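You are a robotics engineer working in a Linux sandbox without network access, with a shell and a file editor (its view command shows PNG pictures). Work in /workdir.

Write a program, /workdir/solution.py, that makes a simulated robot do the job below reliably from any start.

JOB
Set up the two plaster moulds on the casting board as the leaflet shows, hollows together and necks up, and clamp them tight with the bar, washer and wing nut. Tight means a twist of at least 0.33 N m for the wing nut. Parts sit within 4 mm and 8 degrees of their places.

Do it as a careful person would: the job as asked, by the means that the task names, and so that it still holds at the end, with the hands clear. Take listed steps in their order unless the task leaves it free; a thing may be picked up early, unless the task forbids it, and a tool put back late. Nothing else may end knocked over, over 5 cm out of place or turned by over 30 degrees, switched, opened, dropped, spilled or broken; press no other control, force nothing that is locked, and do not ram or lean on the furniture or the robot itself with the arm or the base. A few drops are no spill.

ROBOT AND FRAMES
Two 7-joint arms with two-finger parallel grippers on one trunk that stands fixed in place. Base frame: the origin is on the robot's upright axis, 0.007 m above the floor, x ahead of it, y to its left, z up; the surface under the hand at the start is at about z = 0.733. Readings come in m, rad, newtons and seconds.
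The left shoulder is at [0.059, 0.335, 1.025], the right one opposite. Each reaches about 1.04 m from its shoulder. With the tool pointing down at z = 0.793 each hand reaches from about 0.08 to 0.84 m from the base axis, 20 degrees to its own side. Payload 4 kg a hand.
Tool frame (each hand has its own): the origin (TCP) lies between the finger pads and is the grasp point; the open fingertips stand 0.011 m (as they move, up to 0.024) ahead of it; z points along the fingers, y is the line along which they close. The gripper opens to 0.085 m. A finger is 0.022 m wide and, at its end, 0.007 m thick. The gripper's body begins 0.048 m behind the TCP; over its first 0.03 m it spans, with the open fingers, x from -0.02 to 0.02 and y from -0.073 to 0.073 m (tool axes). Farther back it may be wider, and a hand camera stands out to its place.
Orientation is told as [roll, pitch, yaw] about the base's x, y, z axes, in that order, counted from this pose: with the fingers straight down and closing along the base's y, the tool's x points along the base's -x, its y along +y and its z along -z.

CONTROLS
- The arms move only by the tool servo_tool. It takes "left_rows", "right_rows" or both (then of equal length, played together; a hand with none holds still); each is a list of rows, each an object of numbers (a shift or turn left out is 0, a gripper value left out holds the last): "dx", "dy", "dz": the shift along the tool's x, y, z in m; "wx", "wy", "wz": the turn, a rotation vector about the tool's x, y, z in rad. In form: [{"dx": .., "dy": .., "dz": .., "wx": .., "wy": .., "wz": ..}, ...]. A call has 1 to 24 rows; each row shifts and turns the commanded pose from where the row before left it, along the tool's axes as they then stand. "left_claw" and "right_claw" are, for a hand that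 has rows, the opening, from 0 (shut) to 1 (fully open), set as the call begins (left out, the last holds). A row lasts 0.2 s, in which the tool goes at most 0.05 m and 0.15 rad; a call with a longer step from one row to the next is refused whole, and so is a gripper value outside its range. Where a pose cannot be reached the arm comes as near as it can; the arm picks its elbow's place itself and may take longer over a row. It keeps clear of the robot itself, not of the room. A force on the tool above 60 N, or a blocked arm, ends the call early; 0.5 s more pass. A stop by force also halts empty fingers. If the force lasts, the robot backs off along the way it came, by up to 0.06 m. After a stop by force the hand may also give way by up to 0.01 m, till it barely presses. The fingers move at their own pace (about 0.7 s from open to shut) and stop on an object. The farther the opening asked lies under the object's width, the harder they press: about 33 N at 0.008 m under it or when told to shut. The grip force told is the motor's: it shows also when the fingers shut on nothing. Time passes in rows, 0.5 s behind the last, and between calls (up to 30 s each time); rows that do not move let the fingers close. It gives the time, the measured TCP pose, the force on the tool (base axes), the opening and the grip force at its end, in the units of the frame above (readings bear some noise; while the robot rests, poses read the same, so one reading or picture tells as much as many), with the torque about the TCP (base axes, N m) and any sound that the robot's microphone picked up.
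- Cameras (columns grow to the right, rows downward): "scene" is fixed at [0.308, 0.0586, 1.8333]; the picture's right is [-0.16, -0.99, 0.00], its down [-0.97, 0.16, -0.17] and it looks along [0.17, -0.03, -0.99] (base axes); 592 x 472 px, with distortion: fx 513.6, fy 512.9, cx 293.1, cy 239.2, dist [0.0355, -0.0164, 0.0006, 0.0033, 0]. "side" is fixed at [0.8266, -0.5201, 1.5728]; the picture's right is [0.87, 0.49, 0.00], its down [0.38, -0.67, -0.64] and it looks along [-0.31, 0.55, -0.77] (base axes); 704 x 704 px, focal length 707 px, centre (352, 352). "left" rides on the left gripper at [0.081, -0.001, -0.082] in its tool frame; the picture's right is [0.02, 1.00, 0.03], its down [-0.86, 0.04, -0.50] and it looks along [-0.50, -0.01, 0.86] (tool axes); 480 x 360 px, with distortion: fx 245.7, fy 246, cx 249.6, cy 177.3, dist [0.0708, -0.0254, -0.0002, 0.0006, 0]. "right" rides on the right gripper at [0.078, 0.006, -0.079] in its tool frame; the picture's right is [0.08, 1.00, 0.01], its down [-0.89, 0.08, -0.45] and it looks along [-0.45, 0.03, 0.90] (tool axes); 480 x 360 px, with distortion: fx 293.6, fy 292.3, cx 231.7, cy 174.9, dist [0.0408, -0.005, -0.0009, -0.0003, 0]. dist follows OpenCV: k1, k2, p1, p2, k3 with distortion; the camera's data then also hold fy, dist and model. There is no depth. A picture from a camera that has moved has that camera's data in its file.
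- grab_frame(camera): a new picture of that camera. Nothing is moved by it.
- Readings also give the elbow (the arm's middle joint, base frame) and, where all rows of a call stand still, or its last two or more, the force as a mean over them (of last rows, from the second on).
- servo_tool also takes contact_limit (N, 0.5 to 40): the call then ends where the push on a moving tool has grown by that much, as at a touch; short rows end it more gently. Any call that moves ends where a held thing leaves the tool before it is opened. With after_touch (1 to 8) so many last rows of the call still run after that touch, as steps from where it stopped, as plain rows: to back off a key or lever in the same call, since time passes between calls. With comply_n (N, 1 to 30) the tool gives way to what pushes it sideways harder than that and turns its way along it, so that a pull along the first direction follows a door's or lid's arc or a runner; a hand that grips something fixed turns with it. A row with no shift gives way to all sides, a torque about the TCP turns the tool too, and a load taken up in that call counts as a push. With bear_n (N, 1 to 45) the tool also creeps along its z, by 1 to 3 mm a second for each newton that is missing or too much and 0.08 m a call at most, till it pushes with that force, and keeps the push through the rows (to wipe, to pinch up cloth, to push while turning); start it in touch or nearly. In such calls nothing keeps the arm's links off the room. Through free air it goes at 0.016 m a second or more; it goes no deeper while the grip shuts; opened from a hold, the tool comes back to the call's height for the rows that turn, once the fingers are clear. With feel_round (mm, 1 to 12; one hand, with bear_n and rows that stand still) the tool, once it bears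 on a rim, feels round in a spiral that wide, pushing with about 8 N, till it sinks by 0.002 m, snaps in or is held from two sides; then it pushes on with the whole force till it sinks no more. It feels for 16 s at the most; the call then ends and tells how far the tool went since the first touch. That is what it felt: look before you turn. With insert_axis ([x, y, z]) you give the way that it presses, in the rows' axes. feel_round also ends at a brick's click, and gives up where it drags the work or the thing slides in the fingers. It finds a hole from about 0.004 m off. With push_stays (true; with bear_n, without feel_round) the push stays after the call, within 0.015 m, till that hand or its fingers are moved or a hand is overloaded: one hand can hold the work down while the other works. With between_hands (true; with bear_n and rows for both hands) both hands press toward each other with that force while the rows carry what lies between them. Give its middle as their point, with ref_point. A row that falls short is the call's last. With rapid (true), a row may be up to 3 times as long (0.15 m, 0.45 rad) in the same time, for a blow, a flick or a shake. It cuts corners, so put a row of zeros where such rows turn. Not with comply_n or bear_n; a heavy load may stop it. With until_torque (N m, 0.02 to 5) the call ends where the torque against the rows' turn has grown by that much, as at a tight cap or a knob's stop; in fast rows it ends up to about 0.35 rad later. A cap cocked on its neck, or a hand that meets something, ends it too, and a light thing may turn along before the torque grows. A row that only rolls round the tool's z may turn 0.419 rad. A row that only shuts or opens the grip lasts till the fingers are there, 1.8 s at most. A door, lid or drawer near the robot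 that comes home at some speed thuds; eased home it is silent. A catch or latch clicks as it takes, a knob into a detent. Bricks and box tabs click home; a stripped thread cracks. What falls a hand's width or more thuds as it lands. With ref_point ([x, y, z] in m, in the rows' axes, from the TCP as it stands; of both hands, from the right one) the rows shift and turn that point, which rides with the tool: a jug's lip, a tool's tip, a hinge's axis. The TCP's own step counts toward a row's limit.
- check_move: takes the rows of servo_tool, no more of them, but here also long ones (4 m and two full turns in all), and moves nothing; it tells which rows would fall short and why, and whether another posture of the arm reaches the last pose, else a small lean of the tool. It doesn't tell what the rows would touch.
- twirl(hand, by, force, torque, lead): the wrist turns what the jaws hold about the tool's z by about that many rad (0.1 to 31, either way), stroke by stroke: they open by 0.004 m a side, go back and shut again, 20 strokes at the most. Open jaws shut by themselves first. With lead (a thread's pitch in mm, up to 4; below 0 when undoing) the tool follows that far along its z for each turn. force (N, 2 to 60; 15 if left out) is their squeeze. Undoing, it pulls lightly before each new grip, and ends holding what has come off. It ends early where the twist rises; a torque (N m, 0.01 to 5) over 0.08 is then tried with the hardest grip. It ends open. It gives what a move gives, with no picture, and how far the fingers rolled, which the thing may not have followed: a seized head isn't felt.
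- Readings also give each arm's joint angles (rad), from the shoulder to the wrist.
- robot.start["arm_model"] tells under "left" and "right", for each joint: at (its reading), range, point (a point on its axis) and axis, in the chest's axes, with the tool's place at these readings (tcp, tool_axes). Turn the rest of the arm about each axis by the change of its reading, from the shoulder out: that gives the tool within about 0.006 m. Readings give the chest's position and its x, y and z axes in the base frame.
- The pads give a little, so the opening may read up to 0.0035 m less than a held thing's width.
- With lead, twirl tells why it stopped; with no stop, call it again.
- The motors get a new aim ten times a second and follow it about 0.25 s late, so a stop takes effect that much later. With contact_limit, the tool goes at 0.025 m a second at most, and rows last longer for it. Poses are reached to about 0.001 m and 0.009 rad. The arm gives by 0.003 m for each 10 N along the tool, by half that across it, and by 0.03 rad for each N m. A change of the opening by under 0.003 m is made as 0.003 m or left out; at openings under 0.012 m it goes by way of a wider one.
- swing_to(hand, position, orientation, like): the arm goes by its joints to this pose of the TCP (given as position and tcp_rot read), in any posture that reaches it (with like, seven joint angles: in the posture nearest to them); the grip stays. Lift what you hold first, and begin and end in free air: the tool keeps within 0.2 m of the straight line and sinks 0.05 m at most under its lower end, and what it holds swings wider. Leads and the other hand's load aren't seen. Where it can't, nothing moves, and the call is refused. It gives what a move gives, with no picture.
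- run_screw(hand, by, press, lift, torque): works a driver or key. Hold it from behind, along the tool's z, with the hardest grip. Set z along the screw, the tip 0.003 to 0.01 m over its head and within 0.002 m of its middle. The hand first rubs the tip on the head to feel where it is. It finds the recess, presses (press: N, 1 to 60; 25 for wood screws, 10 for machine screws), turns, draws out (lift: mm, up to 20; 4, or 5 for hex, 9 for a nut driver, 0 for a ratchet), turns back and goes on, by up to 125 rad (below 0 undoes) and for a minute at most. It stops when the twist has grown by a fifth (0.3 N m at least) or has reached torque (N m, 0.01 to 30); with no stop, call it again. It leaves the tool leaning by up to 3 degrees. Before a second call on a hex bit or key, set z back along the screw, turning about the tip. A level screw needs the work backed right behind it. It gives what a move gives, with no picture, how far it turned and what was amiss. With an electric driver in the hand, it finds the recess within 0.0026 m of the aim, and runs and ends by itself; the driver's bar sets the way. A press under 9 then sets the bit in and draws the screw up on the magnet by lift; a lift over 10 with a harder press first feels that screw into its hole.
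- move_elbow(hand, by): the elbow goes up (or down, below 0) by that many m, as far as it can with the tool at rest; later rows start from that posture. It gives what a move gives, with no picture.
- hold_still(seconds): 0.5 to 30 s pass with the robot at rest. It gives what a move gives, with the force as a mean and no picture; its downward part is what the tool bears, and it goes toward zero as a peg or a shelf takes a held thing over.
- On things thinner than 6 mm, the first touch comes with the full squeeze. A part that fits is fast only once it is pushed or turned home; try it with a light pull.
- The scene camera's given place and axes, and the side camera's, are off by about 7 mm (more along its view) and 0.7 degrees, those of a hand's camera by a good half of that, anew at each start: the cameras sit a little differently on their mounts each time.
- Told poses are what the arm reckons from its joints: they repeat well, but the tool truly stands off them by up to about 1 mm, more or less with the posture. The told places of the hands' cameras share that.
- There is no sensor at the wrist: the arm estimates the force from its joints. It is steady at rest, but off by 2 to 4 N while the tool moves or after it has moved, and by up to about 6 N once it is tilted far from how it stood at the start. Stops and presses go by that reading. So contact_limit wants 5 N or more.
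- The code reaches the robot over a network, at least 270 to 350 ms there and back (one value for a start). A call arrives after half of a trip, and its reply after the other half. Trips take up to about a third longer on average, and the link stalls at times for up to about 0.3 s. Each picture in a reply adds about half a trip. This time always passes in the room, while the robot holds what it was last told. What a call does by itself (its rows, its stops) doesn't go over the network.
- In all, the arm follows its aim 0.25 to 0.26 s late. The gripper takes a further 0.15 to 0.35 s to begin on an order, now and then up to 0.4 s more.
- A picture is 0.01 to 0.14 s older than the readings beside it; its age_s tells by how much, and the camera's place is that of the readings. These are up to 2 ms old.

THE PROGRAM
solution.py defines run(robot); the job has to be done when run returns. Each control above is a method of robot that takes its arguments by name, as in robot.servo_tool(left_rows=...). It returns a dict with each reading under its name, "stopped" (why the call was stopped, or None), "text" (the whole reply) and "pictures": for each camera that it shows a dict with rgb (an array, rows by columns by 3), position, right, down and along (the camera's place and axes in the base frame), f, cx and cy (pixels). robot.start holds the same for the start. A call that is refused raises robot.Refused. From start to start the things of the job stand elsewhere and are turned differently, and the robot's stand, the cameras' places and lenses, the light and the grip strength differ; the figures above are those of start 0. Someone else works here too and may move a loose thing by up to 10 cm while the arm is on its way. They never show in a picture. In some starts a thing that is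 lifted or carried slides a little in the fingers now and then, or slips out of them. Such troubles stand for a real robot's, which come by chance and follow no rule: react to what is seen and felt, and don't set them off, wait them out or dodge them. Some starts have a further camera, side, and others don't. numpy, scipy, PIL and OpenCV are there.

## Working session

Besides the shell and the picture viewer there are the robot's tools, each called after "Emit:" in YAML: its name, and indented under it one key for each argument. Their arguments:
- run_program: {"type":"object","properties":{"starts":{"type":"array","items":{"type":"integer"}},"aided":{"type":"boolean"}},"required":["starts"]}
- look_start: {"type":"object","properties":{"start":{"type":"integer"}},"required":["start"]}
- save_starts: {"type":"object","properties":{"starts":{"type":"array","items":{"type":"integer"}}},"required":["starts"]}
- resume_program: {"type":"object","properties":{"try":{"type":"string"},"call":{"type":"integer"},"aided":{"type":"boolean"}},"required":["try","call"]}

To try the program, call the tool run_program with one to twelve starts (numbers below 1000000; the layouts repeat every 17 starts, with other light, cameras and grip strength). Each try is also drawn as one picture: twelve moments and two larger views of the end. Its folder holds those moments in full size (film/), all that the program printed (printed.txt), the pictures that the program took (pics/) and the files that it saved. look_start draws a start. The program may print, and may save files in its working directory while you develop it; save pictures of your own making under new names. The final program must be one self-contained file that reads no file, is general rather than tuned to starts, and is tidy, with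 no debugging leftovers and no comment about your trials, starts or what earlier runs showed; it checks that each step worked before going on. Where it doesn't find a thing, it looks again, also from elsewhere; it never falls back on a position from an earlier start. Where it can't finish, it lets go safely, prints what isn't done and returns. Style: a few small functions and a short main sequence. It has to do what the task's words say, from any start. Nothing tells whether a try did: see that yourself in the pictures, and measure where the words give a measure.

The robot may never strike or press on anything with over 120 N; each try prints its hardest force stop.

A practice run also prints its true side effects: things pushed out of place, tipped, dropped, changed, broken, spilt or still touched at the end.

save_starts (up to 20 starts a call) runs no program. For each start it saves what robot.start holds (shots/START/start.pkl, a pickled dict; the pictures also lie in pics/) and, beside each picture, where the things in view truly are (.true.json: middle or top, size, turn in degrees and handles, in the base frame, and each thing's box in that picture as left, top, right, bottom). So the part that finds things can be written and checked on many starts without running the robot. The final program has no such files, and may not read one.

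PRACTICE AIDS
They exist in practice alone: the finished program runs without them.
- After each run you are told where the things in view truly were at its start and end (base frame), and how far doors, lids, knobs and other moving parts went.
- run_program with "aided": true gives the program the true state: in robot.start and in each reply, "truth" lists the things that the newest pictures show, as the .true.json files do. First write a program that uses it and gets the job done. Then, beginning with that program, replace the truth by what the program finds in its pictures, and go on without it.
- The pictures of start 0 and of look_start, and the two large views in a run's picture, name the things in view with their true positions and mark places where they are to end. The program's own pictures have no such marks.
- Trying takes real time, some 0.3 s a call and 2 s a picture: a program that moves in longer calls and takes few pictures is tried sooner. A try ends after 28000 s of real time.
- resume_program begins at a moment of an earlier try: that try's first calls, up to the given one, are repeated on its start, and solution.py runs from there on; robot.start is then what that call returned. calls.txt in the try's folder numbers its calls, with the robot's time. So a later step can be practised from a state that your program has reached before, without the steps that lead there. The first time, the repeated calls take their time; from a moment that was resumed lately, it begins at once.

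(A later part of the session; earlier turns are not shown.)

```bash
        points = apply(tool, hand_points(width, gap))
        return np.all(points[:, 2] > self.at(points) + 0.8 * MM)

    def room(self, area):
        """How far each spot lies from anything that stands and from the rim of the area."""
        inside = cv2.fillConvexPoly(np.zeros(self.heights.shape, np.uint8), cv2.convexHull(self.cells(area)), 1)
        return cv2.distanceTransform(inside * (self.heights < self.table + MM), cv2.DIST_L2, 5) * self.CELL


@functools.cache
def hand_points(width, gap):
    """Points all over the hand as it shuts from the gap to the width, with a margin behind the fingertips."""
    opening = min(width + 2 * gap, WIDE_OPEN + 0.01)
    points = []
    for low, high in [*hand_boxes(width)[:6], *hand_boxes(opening)[:6], *hand_boxes(width, 5 * MM)[6:]]:
        counts = np.ceil((high - low) / (9 * MM)).astype(int)
        grid = np.array(list(itertools.product(*(np.linspace(0, 1, count + 1) for count in counts))))
        points.append(low + (high - low) * grid[((grid == 0) | (grid == 1)).any(1)])
    return np.concatenate(points)


@functools.cache
def grasps_of(shape):
    """Tool poses on the shape from all sides and at several depths, with their widths and costs."""
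    grasps = []
    for yaw, (width, height, bite), cost in shape.pinches:
        depths = [(shift(aside, 0, bite - back - tip_ahead(width)), cost + 30 * back + 10 * abs(aside))
                  for back in np.arange(0, bite + 1.2 * MM, 1.2 * MM) for aside in (0, -5 * MM, 5 * MM)]
        for flip, pitch in itertools.product((0, np.pi), np.radians(np.arange(0, 360, 5))):
            approach = level(0, 0, height, yaw + flip) @ turn(y=pitch) @ DOWN
            if apply(inv(approach @ depths[0][0]), shape.edges[:, 0])[:, 2].min() > -0.044:
                grasps += [(approach @ depth, width, price) for depth, price in depths]
    return tuple(map(np.array, zip(*grasps)))


def effort(arm, tools, widths, table):
    """The cost of each tool pose: infinite where the fingers don't close level, or the hand meets the table."""
    sideways, across, down = tools[:, 2, :3].T
    tilt = np.arccos(np.clip(-down, -1, 1))
    lowest = np.min([tip_ahead(widths) * down - 0.011 * abs(sideways),
                     -0.067 * down - 0.045 * sideways, -0.067 * down + 0.108 * sideways], 0)
    fine = (abs(across) < 0.15) & (tilt < 1.25) & (tools[:, 2, 3] + lowest > table + 0.8 * MM)
    cost = np.full(len(tools), np.inf)
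    cost[fine] = arm.strain(tools[fine]) + 0.3 * tilt[fine] + 0.5 * tilt[fine] ** 2
    return cost


@dataclasses.dataclass
class Move:
    """One carry: which arm takes which thing, how, and where to."""
    cost: float
    arm: Arm
    thing: Thing
    grasp: np.ndarray       # the tool's pose in the thing's frame
    width: float
    gap: float              # between each open finger and the thing
    goal: np.ndarray
    seat: object = None


def cheapest(moves):
    return min((move for move in moves if move), key=lambda move: move.cost, default=None)


def best_move(arms, relief, thing, goals, onward=lambda goal: 0.0, held=None):
    """The cheapest way to carry a thing to one of the goals, each a cost and a pose, or None.

    onward(goal) is the cost of going on from there; held is the move by which the thing is in the hand already.
    """
    grasps, widths, costs = (held.grasp[None], np.array([held.width]), 0) if held else grasps_of(thing.shape)
    best, bound = None, np.inf

    @functools.cache
    def gap(k):
        fitting = (gap for gap in (9 * MM, 4 * MM) if held or relief.admits(thing.pose @ grasps[k], widths[k], 1.3 * gap))
        return next(fitting, 0)

    for arm in [held.arm] if held else arms:
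        taking = np.zeros(1) if held else costs + effort(arm, thing.pose @ grasps, widths, relief.table)
        for price, goal in goals:
            usable, later = np.flatnonzero(taking + price < bound), None
            totals = taking[usable] + price + effort(arm, goal @ grasps[usable], widths[usable], relief.table)
            for total, k in sorted(zip(totals[totals < bound], usable[totals < bound])):
                if total + (later or 0) >= bound:
                    break
                if not gap(k):
                    taking[k] = np.inf
                elif relief.admits(goal @ grasps[k], widths[k], 4 * MM if held else 6 * MM):
                    later = onward(goal) if later is None else later
                    total += later + 0.3 * (gap(k) < 5 * MM)
                    if total < bound:
                        best, bound = Move(total, arm, thing, grasps[k], widths[k], gap(k), goal), total
    return best


def free_places(relief, area, shape, rests):
    """Poses in which the shape can be let go on free parts of the table, each with a cost."""
    room = relief.room(area)
    left, places = np.minimum(room, 0.1), []
    for _ in range(14):
        column, row = cv2.minMaxLoc(left + room / 100)[3]
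        cv2.circle(left, (column, row), 40, -1, -1)
        for rest, yaw in itertools.product(rests, np.arange(12) * np.pi / 6):
            pose = level(column * relief.CELL, (row - 450) * relief.CELL, 0, yaw) @ resting(shape, rest, relief.table)
            around = relief.at(apply(pose, shape.edges[::3, 0]), room).min()
            if around > 0.012:
                places.append((8 * max(0.07 - around, 0), pose))
    return sorted(places, key=lambda place: place[0])


E
cat > src/h_bench.py <<'E'
# ---------------------------------------------------------------- what stands where

@dataclasses.dataclass(eq=False)
class Seat:
    """Where a part belongs: a pose on the first of a group of things that move as one."""
    shape: Shape
    group: list
    offset: np.ndarray
    mouth: float            # how far above the seat the part meets what guides it
    joins: list             # the group that the part belongs to once it is seated
    part: Thing = None

    def pose(self):
        return self.group[0].pose @ self.offset

    def goals(self):
        """The poses in which the part may sit."""
        count = 16 if self.shape.size[0] < 0.03 else round(2 * np.pi / self.shape.period)
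        return [(0.0, self.pose() @ turn(z=2 * np.pi * k / count)) for k in range(count)]


class Bench:
    """The arms, and what is known of the things on the table."""

    def __init__(self, robot):
        self.arms = [Arm(robot, "left"), Arm(robot, "right")]
        self.table, self.steps, self.area = ROUGH_TABLE, [], None
        self.standing, self.loose = [], []      # things that stay where they are, and parts still to be fetched
        self.views = []                         # pictures since anything was last moved
        self.random = np.random.default_rng(0)

    def things(self, but=None):
        return [thing for thing in self.standing + self.loose if thing is not but]

    def relief(self, but=None):
        return Relief(self.things(but), self.table)

    def open_seats(self):
        return [seat for step in self.steps for seat in step if not seat.part]

    def missing(self):
        shapes = [seat.shape for seat in self.open_seats()]
        for thing in self.loose:
            shapes.remove(thing.shape)
        return shapes

    def travel(self, arm, tool, load=None):
        """Rises, and swings to a pose over the tool pose, with the hand and its load above all on the way."""
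        for other in self.arms:
            if other is not arm and other.pose[1, 3] * other.side < 0.57:
                self.park(other)
        self.cross(arm, tool, load)

    def cross(self, arm, tool, load=None):
        ends = [complex(*(pose[:2, 3] - arm.shoulder[:2])) for pose in (arm.pose, tool)]
        arc = np.geomspace(*ends, 30)[:, None] + np.outer([0.04, 0.08, 0.12], np.exp(1j * np.arange(19) / 3)).ravel()
        below = self.relief().at(np.stack([arc.real, arc.imag], -1) + arm.shoulder[:2]).max()
        points = hand_points(WIDE_OPEN / 2, 0)
        if load:
            points = np.concatenate([points, apply(inv(load.grasp), load.thing.shape.edges[:, 0])])
        clear = max(below, self.table + (self.standing[0].shape.size[2] if self.steps else 0.26)) + 0.03
        start, end = (shift(z=max(clear - apply(pose, points)[:, 2].min(), 0)) @ pose for pose in (arm.pose, tool))
        if start[2, 3] > arm.pose[2, 3] + 0.06:
            arm.move(shift(z=0.03) @ arm.aim, step=0.015)
        if start[2, 3] > arm.pose[2, 3] + 5 * MM:
            arm.move(arm.leaned(start))
        arm.swing(arm.leaned(end))

    def park(self, arm):
        self.cross(arm, level(0.3, 0.58 * arm.side, self.table + 0.31, -arm.side * np.pi / 2) @ DOWN)

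    def look_from(self, arm, tool):
        self.travel(arm, tool)
        if arm.opening < WIDE_OPEN - MM:
            arm.release(WIDE_OPEN)
        self.views.append(arm.look())
        return self.views[-1]

    def survey(self, scatter=0.0):
        """Takes pictures of the whole table; with scatter, from other places than before."""
        for arm in self.arms:
            for x, y in ((0.38, 0.52), (0.4, 0.15), (0.58, 0.22), (0.6, 0.52)):
                spot = [x, y * arm.side, self.table + 0.315, -arm.side * np.pi / 2]
                spot += scatter * self.random.uniform(-1, 1, 4) * [0.06, 0.1, 0, 1.2]
                self.look_from(arm, level(*spot) @ DOWN)

    def find_missing(self):
        found = find_things(self.views, self.missing(), self.table, self.things())
        log_found(found)  # DEV
        self.loose += found

    def seek(self):
        """Looks for the parts whose places aren't known, from more and more places."""
        for attempt in range(4):
            if attempt and self.missing():
                self.survey(scatter=1.0)
            if self.missing():
                self.find_missing()
        if self.missing():
            raise Stuck(f"a {self.missing()[0].name} is nowhere to be seen")

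    def review(self, view, wanted):
        """Refits the loose things in a new view; forgets those that have gone, and looks for them in it."""
        self.views.append(view)
        for thing in list(self.loose):
            shape, others = thing.shape, self.things(but=thing)
            near = norm(thing.middle() - wanted.middle()) < 0.22
            if near and view.shows(shape, thing.pose, others) > (0.5 if thing is wanted else 0.9):
                pose = settle([view], shape, thing.pose, others, reaches=(7, 5, 3, 2, 2))
                best = Thing(shape, pose, likeness([view], shape, pose, others))
                if best.score < CERTAIN:
                    best = max([best, *guesses([view], shape, thing.pose, [thing.middle()], others)], key=lambda t: t.score)
                log_review(thing, best, thing is wanted, view)  # DEV
                if best.score < 0.85 * LIKELY[shape.stuff]:
                    self.loose.remove(thing)
                    self.views = [view]
                elif thing is wanted or apart(shape, thing.pose, best.pose) > 5 * MM and best.score > CERTAIN:
                    thing.pose, thing.score = twin(shape, best.pose, thing.pose), best.score
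        if self.missing():
            self.find_missing()


def leaflet_steps(board, scale):
    """The seats of all parts, step by step as the leaflet shows them."""
    foot, half, collar, bar, washer, nut = shapes = [
        foot_shape(), half_shape(), collar_shape(), bar_shape(), washer_shape(), nut_shape()]
    for shape in shapes:
        shape.rescale(scale)

    def seat(shape, group, x, z, mouth, yaw=0.0, joins=None):
        offset = level(x * scale * MM, 0, z * scale * MM, yaw)
        return Seat(shape, group, offset, mouth * scale * MM, group if joins is None else joins)

    base, moulds = [board], ([], [])
    return [[seat(foot, base, x, 19.4, 7.2, joins=mould) for x, mould in zip((-66, 66), moulds)],
            [seat(half, mould, 19.1, 15.6, 9.4) for mould in moulds],
            [seat(half, mould, -19.1, 15.6, 9.4, np.pi) for mould in moulds],
            [seat(collar, mould, 0, 91.3, 9.6) for mould in moulds],
            [seat(bar, base, 0, 135.7, 39.9)],
            [seat(washer, base, 0, 149.6, 26)],
            [seat(nut, base, 0, 175.6, 0)]]


def take_stock(bench):
    """Finds the board, calibrates the cameras on it, and then finds the leaflet and the parts."""
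    board, leaflet = board_shape(), leaflet_shape()
    for attempt in range(3):
        bench.survey(scatter=min(attempt, 1))
        pose = find_board(bench.views, board)
        if pose is None:
            continue
        views = [view for view in bench.views if view.shows(board, pose) > 0.6]
        for arm in bench.arms[::-1]:
            outward = np.arctan2(*(pose[:3, 3] - arm.shoulder)[1::-1])
            for spin, tilt in ((1.1, 0.2), (np.pi, 0.0), (5.2, 0.2)):
                tool = level(*pose[:2, 3], pose[2, 3] + 0.24, outward + spin * arm.side) @ turn(y=tilt) @ DOWN
                views.append(bench.look_from(arm, tool))
        pose, scale, share = calibrate(views, bench.arms, board, pose)
        for view in bench.views:
            view.pose = view.told @ view.arm.correction
        leaning = find_leaflet(bench.views, leaflet, pose[2, 3])
        log("calibrated", pose[:3, 3] * 1000, scale, share, leaning is not None)  # DEV
        if share > 0.5 and leaning is not None:
            board.rescale(scale)
            bench.table, bench.standing = pose[2, 3], [Thing(board, pose), Thing(leaflet, leaning)]
            bench.steps = leaflet_steps(bench.standing[0], scale)
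            bench.seek()
            bench.area = np.concatenate([apply(t.pose, corners(t.shape.boxes)[0]) for t in bench.things()])
            return
    raise Stuck("the casting board or the leaflet is nowhere to be seen")


E
cat > src/i_work.py <<'E'
# ---------------------------------------------------------------- carrying parts

def direct_move(bench, relief, thing, seats):
    """The cheapest move of a thing straight into one of the seats."""
    moves = [(best_move(bench.arms, relief, thing, seat.goals()), seat) for seat in seats if thing.pose[2, 2] > 0.9]
    return cheapest(dataclasses.replace(move, seat=seat) for move, seat in moves if move and move.cost < 2)


def side_move(bench, thing, seats, held=None, away_from=None):
    """The cheapest move that sets a thing down on the table, if it can be so that it can go on into a seat."""
    shape, relief = thing.shape, bench.relief(but=thing)
    rests = [np.eye(4)]
    if thing.pose[2, 2] < 0.9:
        rests += [rest @ turn(z=k * shape.period) for rest in shape.rests[1:] for k in range(1 + (shape.period < 4))]
        rests += [turn(y=lean) for lean in (-0.35, 0.35) if shape.stuff == "steel"]

    def onward(goal):
        if away_from:
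            return 20 * max(0.25 - norm(goal[:3, 3] - away_from.middle()), 0)
        if goal[2, 2] < 0.9:
            return 6 - 2 * goal[2, 2] + bench.random.uniform(0, 0.3)
        move = direct_move(bench, relief, Thing(shape, level(*goal[:2, 3], bench.table, yaw_of(goal))), seats)
        return move.cost if move else 3.0

    return best_move(bench.arms, relief, thing, free_places(relief, bench.area, shape, rests), onward, held)


def next_move(bench, seats):
    """A move into one of the seats, else one that brings a part nearer to that, else one that clears the way."""
    parts = [thing for thing in bench.loose if thing.shape is seats[0].shape]
    neighbours = sorted(bench.loose, key=lambda thing: norm(thing.middle() - parts[0].middle()))[1:3]
    move = (cheapest(direct_move(bench, bench.relief(but=part), part, seats) for part in parts)
            or cheapest(side_move(bench, part, seats) for part in parts)
            or next(filter(None, (side_move(bench, thing, [], away_from=parts[0]) for thing in neighbours)), None))
    if not move:
        raise Stuck(f"no hand can get at the {seats[0].shape.name}")
    log_move(move)  # DEV
    return move


def pick(bench, move):
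    """Takes the thing, looking again on the way down; tells whether it is in the hand."""
    arm, thing, planned = move.arm, move.thing, move.thing.pose

    def still_there():
        bench.review(arm.look(), thing)
        return (not bench.missing() and thing in bench.loose and apart(thing.shape, planned, thing.pose) < 8 * MM
                and bench.relief(but=thing).admits(shift(z=MM) @ thing.pose @ move.grasp, move.width, move.gap / 2))

    bench.travel(arm, planned @ move.grasp)
    if not still_there():
        return False
    hover = shift(z=max(0.06, bench.table + 0.12 - (planned @ move.grasp)[2, 3]))
    arm.move(arm.leaned(hover @ thing.pose @ move.grasp), opening=move.width + 2 * move.gap)
    if not (still_there() and lower(arm, thing.pose @ move.grasp) and still_there()):
        return False
    arm.creep(thing.pose @ move.grasp)
    if not arm.grip(move.width):
        arm.release(move.width + 2 * move.gap)
        return False
    bench.loose.remove(thing)
    bench.views = []
    return True


def lower(arm, tool):
    """Creeps to a pose, going on once after a stop, as the force reading may be off."""
    return arm.creep(tool) or arm.creep(tool, step=3 * MM)


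def look_holding(move):
    """Takes a picture and refits the held thing's pose in the hand from it."""
    view = move.arm.look()
    grasp = held_pose(view, move.thing.shape, move.grasp)
    move.grasp = move.grasp if grasp is None else grasp
    log_held(view, move)  # DEV
    view.near.append((move.thing.shape.boxes + [[-2 * MM], [2 * MM]], view.tool @ inv(move.grasp)))
    return view


def set_down(bench, move):
    """Sets the held thing on the table and looks how it lies."""
    arm = move.arm
    bench.travel(arm, move.goal @ move.grasp, move)
    look_holding(move)
    if lower(arm, shift(z=8 * MM) @ move.goal @ move.grasp):
        arm.creep(move.goal @ move.grasp, step=2 * MM)
    arm.release(move.width + 0.012)
    arm.move(arm.leaned(shift(z=0.07) @ arm.pose), step=0.015)
    bench.views = [arm.look()]


def approach(bench, move):
    """Brings the held part just over the mouth of its seat; returns its goal, as the pictures show it."""
    arm, seat = move.arm, move.seat
    spin, views = inv(seat.pose()) @ move.goal, []
    aside = 4 * MM if seat.shape.period > 4 else 0.0        # a half comes down clear of its mate
    bench.travel(arm, move.goal @ move.grasp @ shift(-0.03, 0.055), move)
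    for _ in range(2):
        views.append(look_holding(move))
        share = track(views, seat.group, bench.things())
        log_track(views[-1], seat, share, bench)  # DEV
        move.goal = seat.pose() @ spin
        if arm.pose[2, 3] > (move.goal @ move.grasp)[2, 3] + seat.mouth + 0.015:
            tool = move.goal @ shift(aside, 0, seat.mouth + 8 * MM) @ move.grasp
            arm.move(arm.leaned(shift(z=arm.pose[2, 3] - tool[2, 3]) @ tool), step=0.02)
            lower(arm, tool)
    arm.creep(move.goal @ shift(aside / 4, 0, seat.mouth + 2 * MM) @ move.grasp)


def height_over_seat(move):
    return (move.arm.pose @ inv(move.grasp))[2, 3] - move.goal[2, 3]


def insert(bench, move):
    """Lowers the held part into its seat; tells whether it went all the way."""
    for _ in range(3):
        approach(bench, move)
        for force in (7, 11):
            move.arm.creep(shift(z=-2.5 * MM) @ move.goal @ move.grasp, step=2 * MM, force=force)
            log("   over seat %.1f" % (height_over_seat(move) * 1000), move.arm.reply["stopped"])  # DEV
            if height_over_seat(move) < 2 * MM:
                return True
    return False


def let_go(bench, move):
    """Lets go of a seated part, and looks whether it sits as it should."""
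    arm, seat, shape = move.arm, move.seat, move.thing.shape
    arm.release(move.width + 0.012)
    arm.move(arm.leaned(shift(z=0.05) @ arm.pose), step=0.015)
    bench.views = [arm.look()]
    spread = [2 * MM, 2 * MM, 0.3 * MM, 0.02, 0.02, 0.05 if shape.period else 1e-4]
    x, share = fit([(bench.views[0], shape, bench.things())], lambda x: [move.goal @ nudge(x)], spread)
    log_seated(bench, move, x, share)  # DEV
    if share > FOUND and norm(x[:3]) < 3.5 * MM and norm(x[3:]) < 0.08:
        seat.part = Thing(shape, twin(shape, move.goal, seat.pose()))
        seat.joins.append(seat.part)
        bench.standing.append(seat.part)


def fill(bench, step):
    """Fills the seats of one step of the leaflet."""
    for _ in range(10 * len(step)):
        seats = [seat for seat in step if not seat.part]
        if not seats:
            return
        checkpoint(bench)  # DEV
        bench.seek()
        move = next_move(bench, seats)
        try:
            if not pick(bench, move):
                continue
            if not move.seat:
                set_down(bench, move)
            elif move.thing.shape.stuff == "steel":
                screw_on(bench, move)
            elif insert(bench, move):
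                let_go(bench, move)
            else:
                set_down(bench, side_move(bench, move.thing, seats, held=move))
        except Dropped:
            log("DROPPED")  # DEV
            bench.views = [move.arm.look()]
    raise Stuck(f"the {step[0].shape.name} won't go into its place")


def screw_on(bench, move):
    approach(bench, move)
    checkpoint(bench, move)  # DEV
    raise Stuck("screwing is not written")


def run(robot):
    bench = Bench(robot)
    try:
        take_stock(bench)
        for step in bench.steps:
            fill(bench, step)
    except Stuck as reason:
        print(f"Not done: {reason}.")
E
cat > dev/hooks.py <<'E'


# ---- development hooks
import pickle, time, traceback, os, base64, io
np.set_printoptions(precision=1, suppress=True, linewidth=200)
LOG = open('log.txt', 'w'); CALLS = open('trace.txt', 'w'); STATE = dict(n=0, truth=[], all={}, t=0, pic=0)
def log(*a):
    print(f"[{STATE['n']}]", *a, file=LOG, flush=True)
class Spy:
    def __init__(s, r): s.r = r; s.start = r.start; s.Refused = r.Refused
    def __getattr__(s, name):
        def f(**k):
            brief = {a: (b if not a.endswith('rows') else (len(b), [round(sum(r.get(c, 0) for r in b) * 1000, 1) for c in ('dx', 'dy', 'dz', 'wx', 'wy', 'wz')])) for a, b in k.items() if a not in ('like', 'position', 'orientation')}
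            STATE['n'] += 1
            try: r = getattr(s.r, name)(**k)
            except s.r.Refused as e:
                print(STATE['n'], name, brief, 'REFUSED', e, file=CALLS, flush=True); log('REFUSED', name, e); raise
            h = k.get('hand') or ('left' if 'left_rows' in k else 'right')
            if name == 'grab_frame':
                STATE['truth'] = r.get('truth') or []
                for t in STATE['truth']: STATE['all'][(t['name'], round(t['centre'][0] * 50), round(t['centre'][1] * 50))] = t
                print(STATE['n'], 'look', k, file=CALLS, flush=True)
            else:
                print(STATE['n'], name[:5], brief, '-> t%.0f' % r['t'], np.array(r[h + '_position']) * 1000, 'F', r[h + '_wrist_force'], 'T', r[h + '_ft_torque'], 'o', r[h + '_opening'], 'g', r[h + '_grasp_force'], 'q', np.array(r[h + '_joint angles']), r['stopped'] or '', [l for l in r['text'].split('\n') if not l.startswith(('left_', 'right_', 'chest', 't:'))], file=CALLS, flush=True)
            return r
        return f
def true_err(shape, pose, pool=None):
    name = {'washer': 'thrust washer'}.get(shape.name, shape.name)
    tt = [t for t in (STATE['truth'] if pool is None else pool) if t['name'] == name]
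    if not tt: return '-'
    m = shape.middle(pose); t = min(tt, key=lambda t: norm(m - t['centre'])); per = shape.period or 1e-3
    dy = yaw_of(pose) - np.radians(t['yaw']) - (np.pi / 2 if name == 'wing nut' else 0)
    return f"err {(m - t['centre']) * 1000} yaw {np.degrees((dy + per / 2) % per - per / 2):.1f} tilt {np.degrees(np.arccos(min(pose[2, 2], 1))):.1f}/{t['tilt']}"
def snap(view, items, tag):
    z = 2; im = cv2.resize(np.ascontiguousarray(view.rgb[:, :, ::-1]), None, fx=z, fy=z, interpolation=cv2.INTER_CUBIC)
    for k, (shape, pose, o) in enumerate(items):
        for u in (visible_edges(view, shape, pose, o)[1] + 0.5) * z - 0.5: cv2.circle(im, tuple(np.round(u).astype(int)), 1, [(0, 255, 0), (0, 0, 255), (255, 0, 255), (255, 200, 0)][k % 4], -1)
    cv2.putText(im, f"{STATE['n']} {tag}", (5, 25), 0, 0.9, (0, 255, 255), 2)
    cv2.imwrite(f"o{STATE['n']:03d}_{tag}.jpg", im)
def log_found(found):
    for t in found: log('  found', t.shape.name, t.middle() * 1000, '%.2f' % t.score, true_err(t.shape, t.pose, STATE['all'].values()))
def log_review(thing, best, wanted, view):
    d = apart(thing.shape, thing.pose, best.pose)
    if wanted or d > .005 or best.score < LIKELY[thing.shape.stuff]:
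        log('   review' if wanted else '   other', thing.shape.name, '%.2f moved %.1f' % (best.score, d * 1000), true_err(best.shape, best.pose))
        snap(view, [(best.shape, best.pose, ())], 'review' if wanted else 'other')
def log_move(m):
    a, b = m.thing.pose @ m.grasp, m.goal @ m.grasp
    log('MOVE', m.thing.shape.name, m.arm.name, 'seat' if m.seat else 'SIDE', 'cost %.2f' % m.cost, 'from', a[:3, 3] * 1000, 'to', b[:3, 3] * 1000, 'tilts', np.degrees(np.arcsin([a[2, 0], b[2, 0]])), 'w %.0f gap %.0f' % (m.width * 1000, m.gap * 1000), 'cpu %.0f' % time.process_time())
def log_held(view, m):
    p = view.tool @ inv(m.grasp); log('      ', true_err(m.thing.shape, p)); STATE['held'] = (m.thing.shape, p, ()); snap(view, [STATE['held']], 'held')
def log_track(view, seat, share, bench):
    log('   track %.2f' % share, true_err(seat.group[0].shape, seat.group[0].pose))
    snap(view, [(t.shape, t.pose, bench.things(but=t)) for t in seat.group], 'track')
def log_seated(bench, m, x, share):
    log('   seated %.2f' % share, x * 1000, 'goal', true_err(m.thing.shape, m.goal)); snap(bench.views[0], [(m.thing.shape, m.goal @ nudge(x), bench.things())], 'seated')
class _P(pickle.Pickler):
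    def persistent_id(s, o):
        if isinstance(o, Spy): return 'robot'
        if isinstance(o, type) and globals().get(o.__name__) is o and o.__name__ != 'Rotation': return o.__name__
def checkpoint(bench, move=None):
    views, bench.views = bench.views, []
    with open(f"cp{STATE['n']:03d}.pkl", 'wb') as f: _P(f).dump([[type(o).__name__, o] for o in ()] or _flat((bench, move)))
    bench.views = views
def _flat(root):
    objs = {}
    def walk(o):
        if isinstance(o, Spy): return ('$robot',)
        if isinstance(o, (Bench, Arm, Thing, Shape, Seat, Move, list)):
            if id(o) not in objs:
                objs[id(o)] = None
                objs[id(o)] = ('list', [walk(v) for v in o]) if isinstance(o, list) else (type(o).__name__, {k: walk(v) for k, v in vars(o).items() if k != 'reply'})
            return ('$ref', id(o))
        return ('$val', o)
    return [walk(o) for o in root], objs
def _unflat(data, robot):
    roots, objs = data
    made = {k: [] if c == 'list' else object.__new__(globals()[c]) for k, (c, _) in objs.items()}
    def get(v): return robot if v[0] == '$robot' else made[v[1]] if v[0] == '$ref' else v[1]
    for k, (c, d) in objs.items():
        if c == 'list': made[k].extend(get(v) for v in d)
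        else: vars(made[k]).update({a: get(v) for a, v in d.items()})
    return [get(r) for r in roots]
def restore(robot):
    import zlib
    bench, move = _unflat(pickle.loads(zlib.decompress(base64.b64decode(CHECKPOINT))), robot)
    for a in bench.arms: a.read(robot.hold_still(seconds=0.5))
    return bench, move
_run = run
def run(robot):
    try: (resumed if 'resumed' in globals() else _run)(Spy(robot))
    except Exception: log(traceback.format_exc()); print(traceback.format_exc()[-600:])
    log('END cpu %.0f' % time.process_time())
E
python3 - <<'E'
p='/workdir/dev/hooks.py'; s=open(p).read()
a=s.index('class _P'); b=s.index('def checkpoint')
s=s[:a]+s[b:]
s=s.replace("_P(f).dump([[type(o).__name__, o] for o in ()] or _flat((bench, move)))","pickle.dump(_flat((bench, move)), f)")
open(p,'w').write(s)
p='/workdir/dev/lib.py'; s=open(p).read()
s=s.replace("exec(''.join(open(f).read() for f in sorted(glob.glob('/workdir/src/*.py'))))","exec(''.join(l for f in sorted(glob.glob('/workdir/src/*.py')) for l in open(f) if '# DEV' not in l))")
open(p,'w').write(s)
E
cat > dev/build.py <<'E'
"""build.py final | dev | resume CHECKPOINT.pkl SCRIPT.py  -> /workdir/solution.py"""
import glob,sys,base64,zlib
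mode=sys.argv[1]
src=''.join(l for f in sorted(glob.glob('/workdir/src/*.py')) for l in open(f) if mode!='final' or '# DEV' not in l)
if mode!='final': src+=open('/workdir/dev/hooks.py').read()
if mode=='resume':
    src+='CHECKPOINT=%r\n'%base64.b64encode(zlib.compress(open(sys.argv[2],'rb').read())).decode()+open(sys.argv[3]).read()
compile(src,'solution.py','exec'); open('/workdir/solution.py','w').write(src); print(mode,len(src.split('\n')),'lines')
E
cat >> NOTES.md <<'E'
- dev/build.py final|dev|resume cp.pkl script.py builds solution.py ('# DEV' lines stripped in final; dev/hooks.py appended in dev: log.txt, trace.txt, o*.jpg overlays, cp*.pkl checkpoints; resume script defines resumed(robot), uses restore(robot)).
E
python3 dev/build.py dev
cat > dev/t_plan.py <<'E'
from lib import *
import lib
class R: start=pickle.load(open('/workdir/shots/0/start.pkl','rb'))
def bench_of(s):
    T={}
    for k in [s]+[int(d.split('/')[-1]) for d in glob.glob('/workdir/shots/*') if int(d.split('/')[-1])%17==s]:
        for t in truth(k): 
            if not any(u['name']==t['name'] and norm(np.subtract(u['centre'],t['centre']))<.02 for u in T.values()): T[len(T)]=t
    T=list(T.values()); b=Bench(R); tb=[t for t in T if t['name']=='casting board'][0]; z=tb['foot_top_z'][0]; b.table=z
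    B=board_shape(); B.rescale(SCALES[s]); b.standing=[Thing(B,level(*tb['centre'][:2],z,np.radians(tb['yaw'])))]
    for t in T:
        if t['name']=='leaflet': b.standing.append(Thing(leaflet_shape(),level(*t['centre'][:2],z,np.radians((t['yaw']+45)%90-45))@shift(-.0965)))
    b.steps=leaflet_steps(b.standing[0],SCALES[s]); SH={x.shape.name.split()[-1]:x.shape for st in b.steps for x in st}
    for t in T:
        k=t['name'].split()[-1]
        if k in SH: b.loose.append(Thing(SH[k],level(*t['centre'][:2],0,np.radians(t['yaw']+(90 if k=='nut' else 0)))@resting(SH[k],SH[k].rests[k=='nut'],z)))
    b.area=np.concatenate([apply(t.pose,corners(t.shape.boxes)[0]) for t in b.things()])
    return b
def simulate(b):
    o=''
    for step in b.steps:
        for _ in range(6):
            seats=[x for x in step if not x.part]
            if not seats: break
            t0=time.time()
            try: m=next_move(b,seats)
            except (Stuck,IndexError) as e: return o+f' STUCK {e}'
            a,c=m.thing.pose@m.grasp,m.goal@m.grasp; ti=np.degrees(np.arcsin([a[2,0],c[2,0]]))
            o+=f" {m.thing.shape.name.split()[-1][0]}{m.arm.name[0].upper()}"+(f"{m.cost:.1f}" if m.cost>.05 else '')+(f"t{ti[0]:.0f}" if abs(ti[0])>1 else '')+('g' if m.gap<.005 else '')
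            if m.seat: b.loose.remove(m.thing); m.seat.part=Thing(m.thing.shape,m.seat.pose()); m.seat.joins.append(m.seat.part); b.standing.append(m.seat.part)
            else:
                o+=f"[SIDE t{ti[1]:.0f} up{m.goal[2,2]:.2f} {time.time()-t0:.0f}s]"; m.thing.pose=m.goal if m.goal[2,2]<.9 else level(*m.goal[:2,3],b.table,yaw_of(m.goal))
    return o
if __name__=='__main__':
    for s in map(int,sys.argv[1:]): b=bench_of(s); print(s,len(b.things()),simulate(b),flush=True)
E
cd dev; export OMP_NUM_THREADS=1 OPENBLAS_NUM_THREADS=1; (timeout 500 python3 t_plan.py 0 1 2 3 4 5 6 7 8 > /tmp/o1 2>&1 &  timeout 500 python3 t_plan.py 9 10 11 12 13 14 15 16 >/tmp/o2 2>&1; wait); cat /tmp/o1 /tmp/o2
```

```text
dev 1378 lines
0 13  fL fL hL hL hL hR0.3t10 cR cR0.2t-15 bL wR0.1t5 nL1.5t-40[SIDE t55 up0.94 1s] nL
1 12  fL fR0.1t5 hL hL hL hL cL cR bL wL0.2t-10 nL7.4t20[SIDE t20 up-0.42 1s] nR1.5t-35[SIDE t60 up0.94 1s] nL
2 13  fL fR hL hL hR hL cR cL bL wL0.1 nL7.1t5[SIDE t5 up-0.42 1s] nR1.5t-35[SIDE t60 up0.94 1s] nR
3 13  fL fR hL hR hR hR0.1t5 cL cR bL wL0.1t-5 nR1.5t-40[SIDE t55 up0.94 1s] nL
4 13  fL fR hL hR hR hR0.2t-5 cL cR bL wL nL7.0[SIDE t0 up-0.42 1s] nL1.5t-40[SIDE t55 up0.94 1s] nR
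5 13  fL0.1t-5 fL0.1t-5 hR hL hR hL cL cR bL wL nL1.5t-35[SIDE t60 up0.94 1s] nL
6 12  fL fR hL hR hR hL0.3t-15[SIDE t-15 up1.00 0s] hR cL cR0.1t-5 bR wR nR7.0[SIDE t0 up-0.42 1s] nL1.5t-40[SIDE t55 up0.94 1s] nR
7 13  fR fL hR hL hL hR cL cL bL wL nL7.0[SIDE t-0 up-0.42 1s] nL7.0[SIDE t-0 up-0.42 0s] nL1.5t-35[SIDE t60 up0.94 1s] nL
8 12  fL fR hL hL hL hL0.1 cR cL bL wL nL1.5t-40[SIDE t55 up0.94 1s] nL
9 13  fL fR hL hR hR hL cL cR bL wR nL7.0[SIDE t0 up-0.42 1s] nL1.5t-35[SIDE t60 up0.94 1s] nL
10 13  fR fL hL hL hL hR0.1 cL cL bL wL nL1.5t-30[SIDE t65 up0.94 1s] nL
11 13  fL fL0.1t5 hL hL hL hR cR cR bL wL nL1.6t-25[SIDE t70 up0.94 1s] nL
12 13  fR fL hL hL hR hR0.2t10 cL cL bL wL nR1.6t-25[SIDE t70 up0.94 1s] nL
13 12  fR fL hL hL hL hR0.1t5 cL cR bL wL nL1.5t-35[SIDE t60 up0.94 1s] nL
14 13  fL fL hL hR0.1 hR hL0.1t10 cL cR0.2t-10 bL wR0.1t-5 nR1.5t-40[SIDE t55 up0.94 1s] nL
15 13  fL fL hL hL hR hL cR cR bL wL nR1.5t-40[SIDE t55 up0.94 1s] nR
16 13  fR fL hL hL hL hR cL cL bL wR nR1.5t-40[SIDE t55 up0.94 1s] nL
```

Emit:
run_program:
  starts: [0,3,10]
  aided: true

```text
start 0: the program ran to its end; ended at 734 s after 352 calls; force stops 0; side effects: none; picture: runs/008_start0/film.png
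truly, at the start (base frame, m): casting board middle [0.628, 0.045, 0.816], turned 54.0 degrees; mould foot middle [0.7, 0.25, 0.745], turned 121.0 degrees; mould collar middle [0.481, -0.316, 0.749], turned -130.0 degrees; mould half middle [0.45, 0.307, 0.773], turned -9.0 degrees; mould half middle [0.539, 0.383, 0.773], turned -81.0 degrees; mould foot middle [0.689, 0.389, 0.745], turned -75.0 degrees; mould collar middle [0.68, -0.29, 0.749], turned 92.0 degrees; mould half middle [0.406, -0.235, 0.773], turned 92.0 degrees; mould half middle [0.584, -0.304, 0.773], turned 91.0 degrees; clamp bar middle [0.429, 0.02, 0.739], turned -122.0 degrees; thrust washer middle [0.56, -0.185, 0.737], turned -123.0 degrees; wing nut middle [0.409, 0.248, 0.739], turned -34.0 degrees
truly, at the end (base frame, m): casting board middle [0.628, 0.045, 0.816], turned 54.0 degrees; mould foot middle [0.592, -0.005, 0.764], turned 54.0 degrees; mould collar middle [0.665, 0.097, 0.855], turned -125.0 degrees; mould half middle [0.602, 0.01, 0.807], turned 55.0 degrees; mould half middle [0.655, 0.082, 0.807], turned -125.0 degrees; mould foot middle [0.665, 0.096, 0.764], turned -126.0 degrees; mould collar middle [0.592, -0.005, 0.855], turned 55.0 degrees; mould half middle [0.676, 0.111, 0.807], turned 55.0 degrees; mould half middle [0.582, -0.02, 0.807], turned -125.0 degrees; clamp bar middle [0.629, 0.044, 0.87], turned -125.0 degrees; thrust washer middle [0.562, -0.189, 0.737], turned -131.0 degrees; wing nut middle [0.409, 0.248, 0.739], turned -34.0 degrees; leaflet middle [0.862, -0.09, 0.865], turned -92.0 degrees
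Not done: the washer won't go into its place.

start 3: the program ran to its end; ended at 1185 s after 505 calls; force stops 0; side effects: none; picture: runs/008_start3/film.png
truly, at the start (base frame, m): casting board middle [0.529, -0.079, 0.822], turned -91.0 degrees; mould foot middle [0.553, 0.176, 0.75], turned -4.0 degrees; mould collar middle [0.404, 0.391, 0.754], turned 165.0 degrees; mould half middle [0.695, -0.049, 0.778], turned 180.0 degrees; mould half middle [0.612, 0.284, 0.778], turned -49.0 degrees; mould foot middle [0.402, -0.341, 0.75], turned 93.0 degrees; mould collar middle [0.385, -0.172, 0.754], turned -35.0 degrees; mould half middle [0.426, 0.094, 0.778], turned -129.0 degrees; mould half middle [0.64, -0.186, 0.778], turned -129.0 degrees; clamp bar middle [0.355, 0.092, 0.744], turned -82.0 degrees; thrust washer middle [0.697, 0.05, 0.741], turned 40.0 degrees; wing nut middle [0.563, -0.369, 0.744], turned 153.0 degrees; leaflet middle [0.843, -0.069, 0.87], turned -92.0 degrees
truly, at the end (base frame, m): casting board middle [0.529, -0.079, 0.822], turned -91.0 degrees; mould foot middle [0.528, -0.143, 0.769], turned -91.0 degrees; mould collar middle [0.532, -0.015, 0.863], turned 89.0 degrees; mould half middle [0.531, -0.033, 0.814], turned -91.0 degrees; mould half middle [0.532, 0.004, 0.814], turned 89.0 degrees; mould foot middle [0.531, -0.015, 0.769], turned 89.0 degrees; mould collar middle [0.529, -0.143, 0.863], turned -91.0 degrees; mould half middle [0.529, -0.125, 0.814], turned 89.0 degrees; mould half middle [0.528, -0.161, 0.814], turned -91.0 degrees; clamp bar middle [0.529, -0.081, 0.878], turned -91.0 degrees; thrust washer middle [0.529, -0.08, 0.889], turned 128.0 degrees; wing nut middle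 [0.563, -0.369, 0.744], turned 153.0 degrees; leaflet middle [0.843, -0.069, 0.87], turned -92.0 degrees
Not done: the wing nut won't go into its place.

start 10: the program ran to its end; ended at 1189 s after 481 calls; force stops 0; side effects: none; picture: runs/008_start10/film.png
truly, at the start (base frame, m): casting board middle [0.495, 0.075, 0.841], turned -86.0 degrees; mould foot middle [0.631, 0.392, 0.762], turned 105.0 degrees; mould collar middle [0.376, -0.014, 0.766], turned 65.0 degrees; mould half middle [0.623, 0.029, 0.793], turned -75.0 degrees; mould half middle [0.578, 0.283, 0.793], turned 84.0 degrees; mould foot middle [0.643, -0.183, 0.762], turned -109.0 degrees; mould collar middle [0.411, 0.285, 0.766], turned -66.0 degrees; mould half middle [0.369, -0.159, 0.793], turned -176.0 degrees; mould half middle [0.462, -0.268, 0.793], turned 54.0 degrees; clamp bar middle [0.303, 0.095, 0.755], turned -98.0 degrees; thrust washer middle [0.623, -0.042, 0.752], turned -177.0 degrees; wing nut middle [0.285, -0.114, 0.755], turned -81.0 degrees; leaflet middle [0.809, 0.155, 0.88], turned -85.0 degrees
truly, at the end (base frame, m): casting board middle [0.496, 0.075, 0.841], turned -86.0 degrees; mould foot middle [0.492, 0.145, 0.783], turned 94.0 degrees; mould collar middle [0.502, 0.004, 0.885], turned 94.0 degrees; mould half middle [0.491, 0.165, 0.832], turned 94.0 degrees; mould half middle [0.5, 0.024, 0.832], turned 93.0 degrees; mould foot middle [0.501, 0.004, 0.783], turned -86.0 degrees; mould collar middle [0.492, 0.145, 0.885], turned -86.0 degrees; mould half middle [0.503, -0.016, 0.832], turned -87.0 degrees; mould half middle [0.493, 0.125, 0.832], turned -86.0 degrees; clamp bar middle [0.303, 0.095, 0.755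], turned -98.0 degrees; thrust washer middle [0.623, -0.042, 0.752], turned -177.0 degrees; wing nut middle [0.285, -0.114, 0.755], turned -81.0 degrees
Not done: the clamp bar won't go into its place.
```

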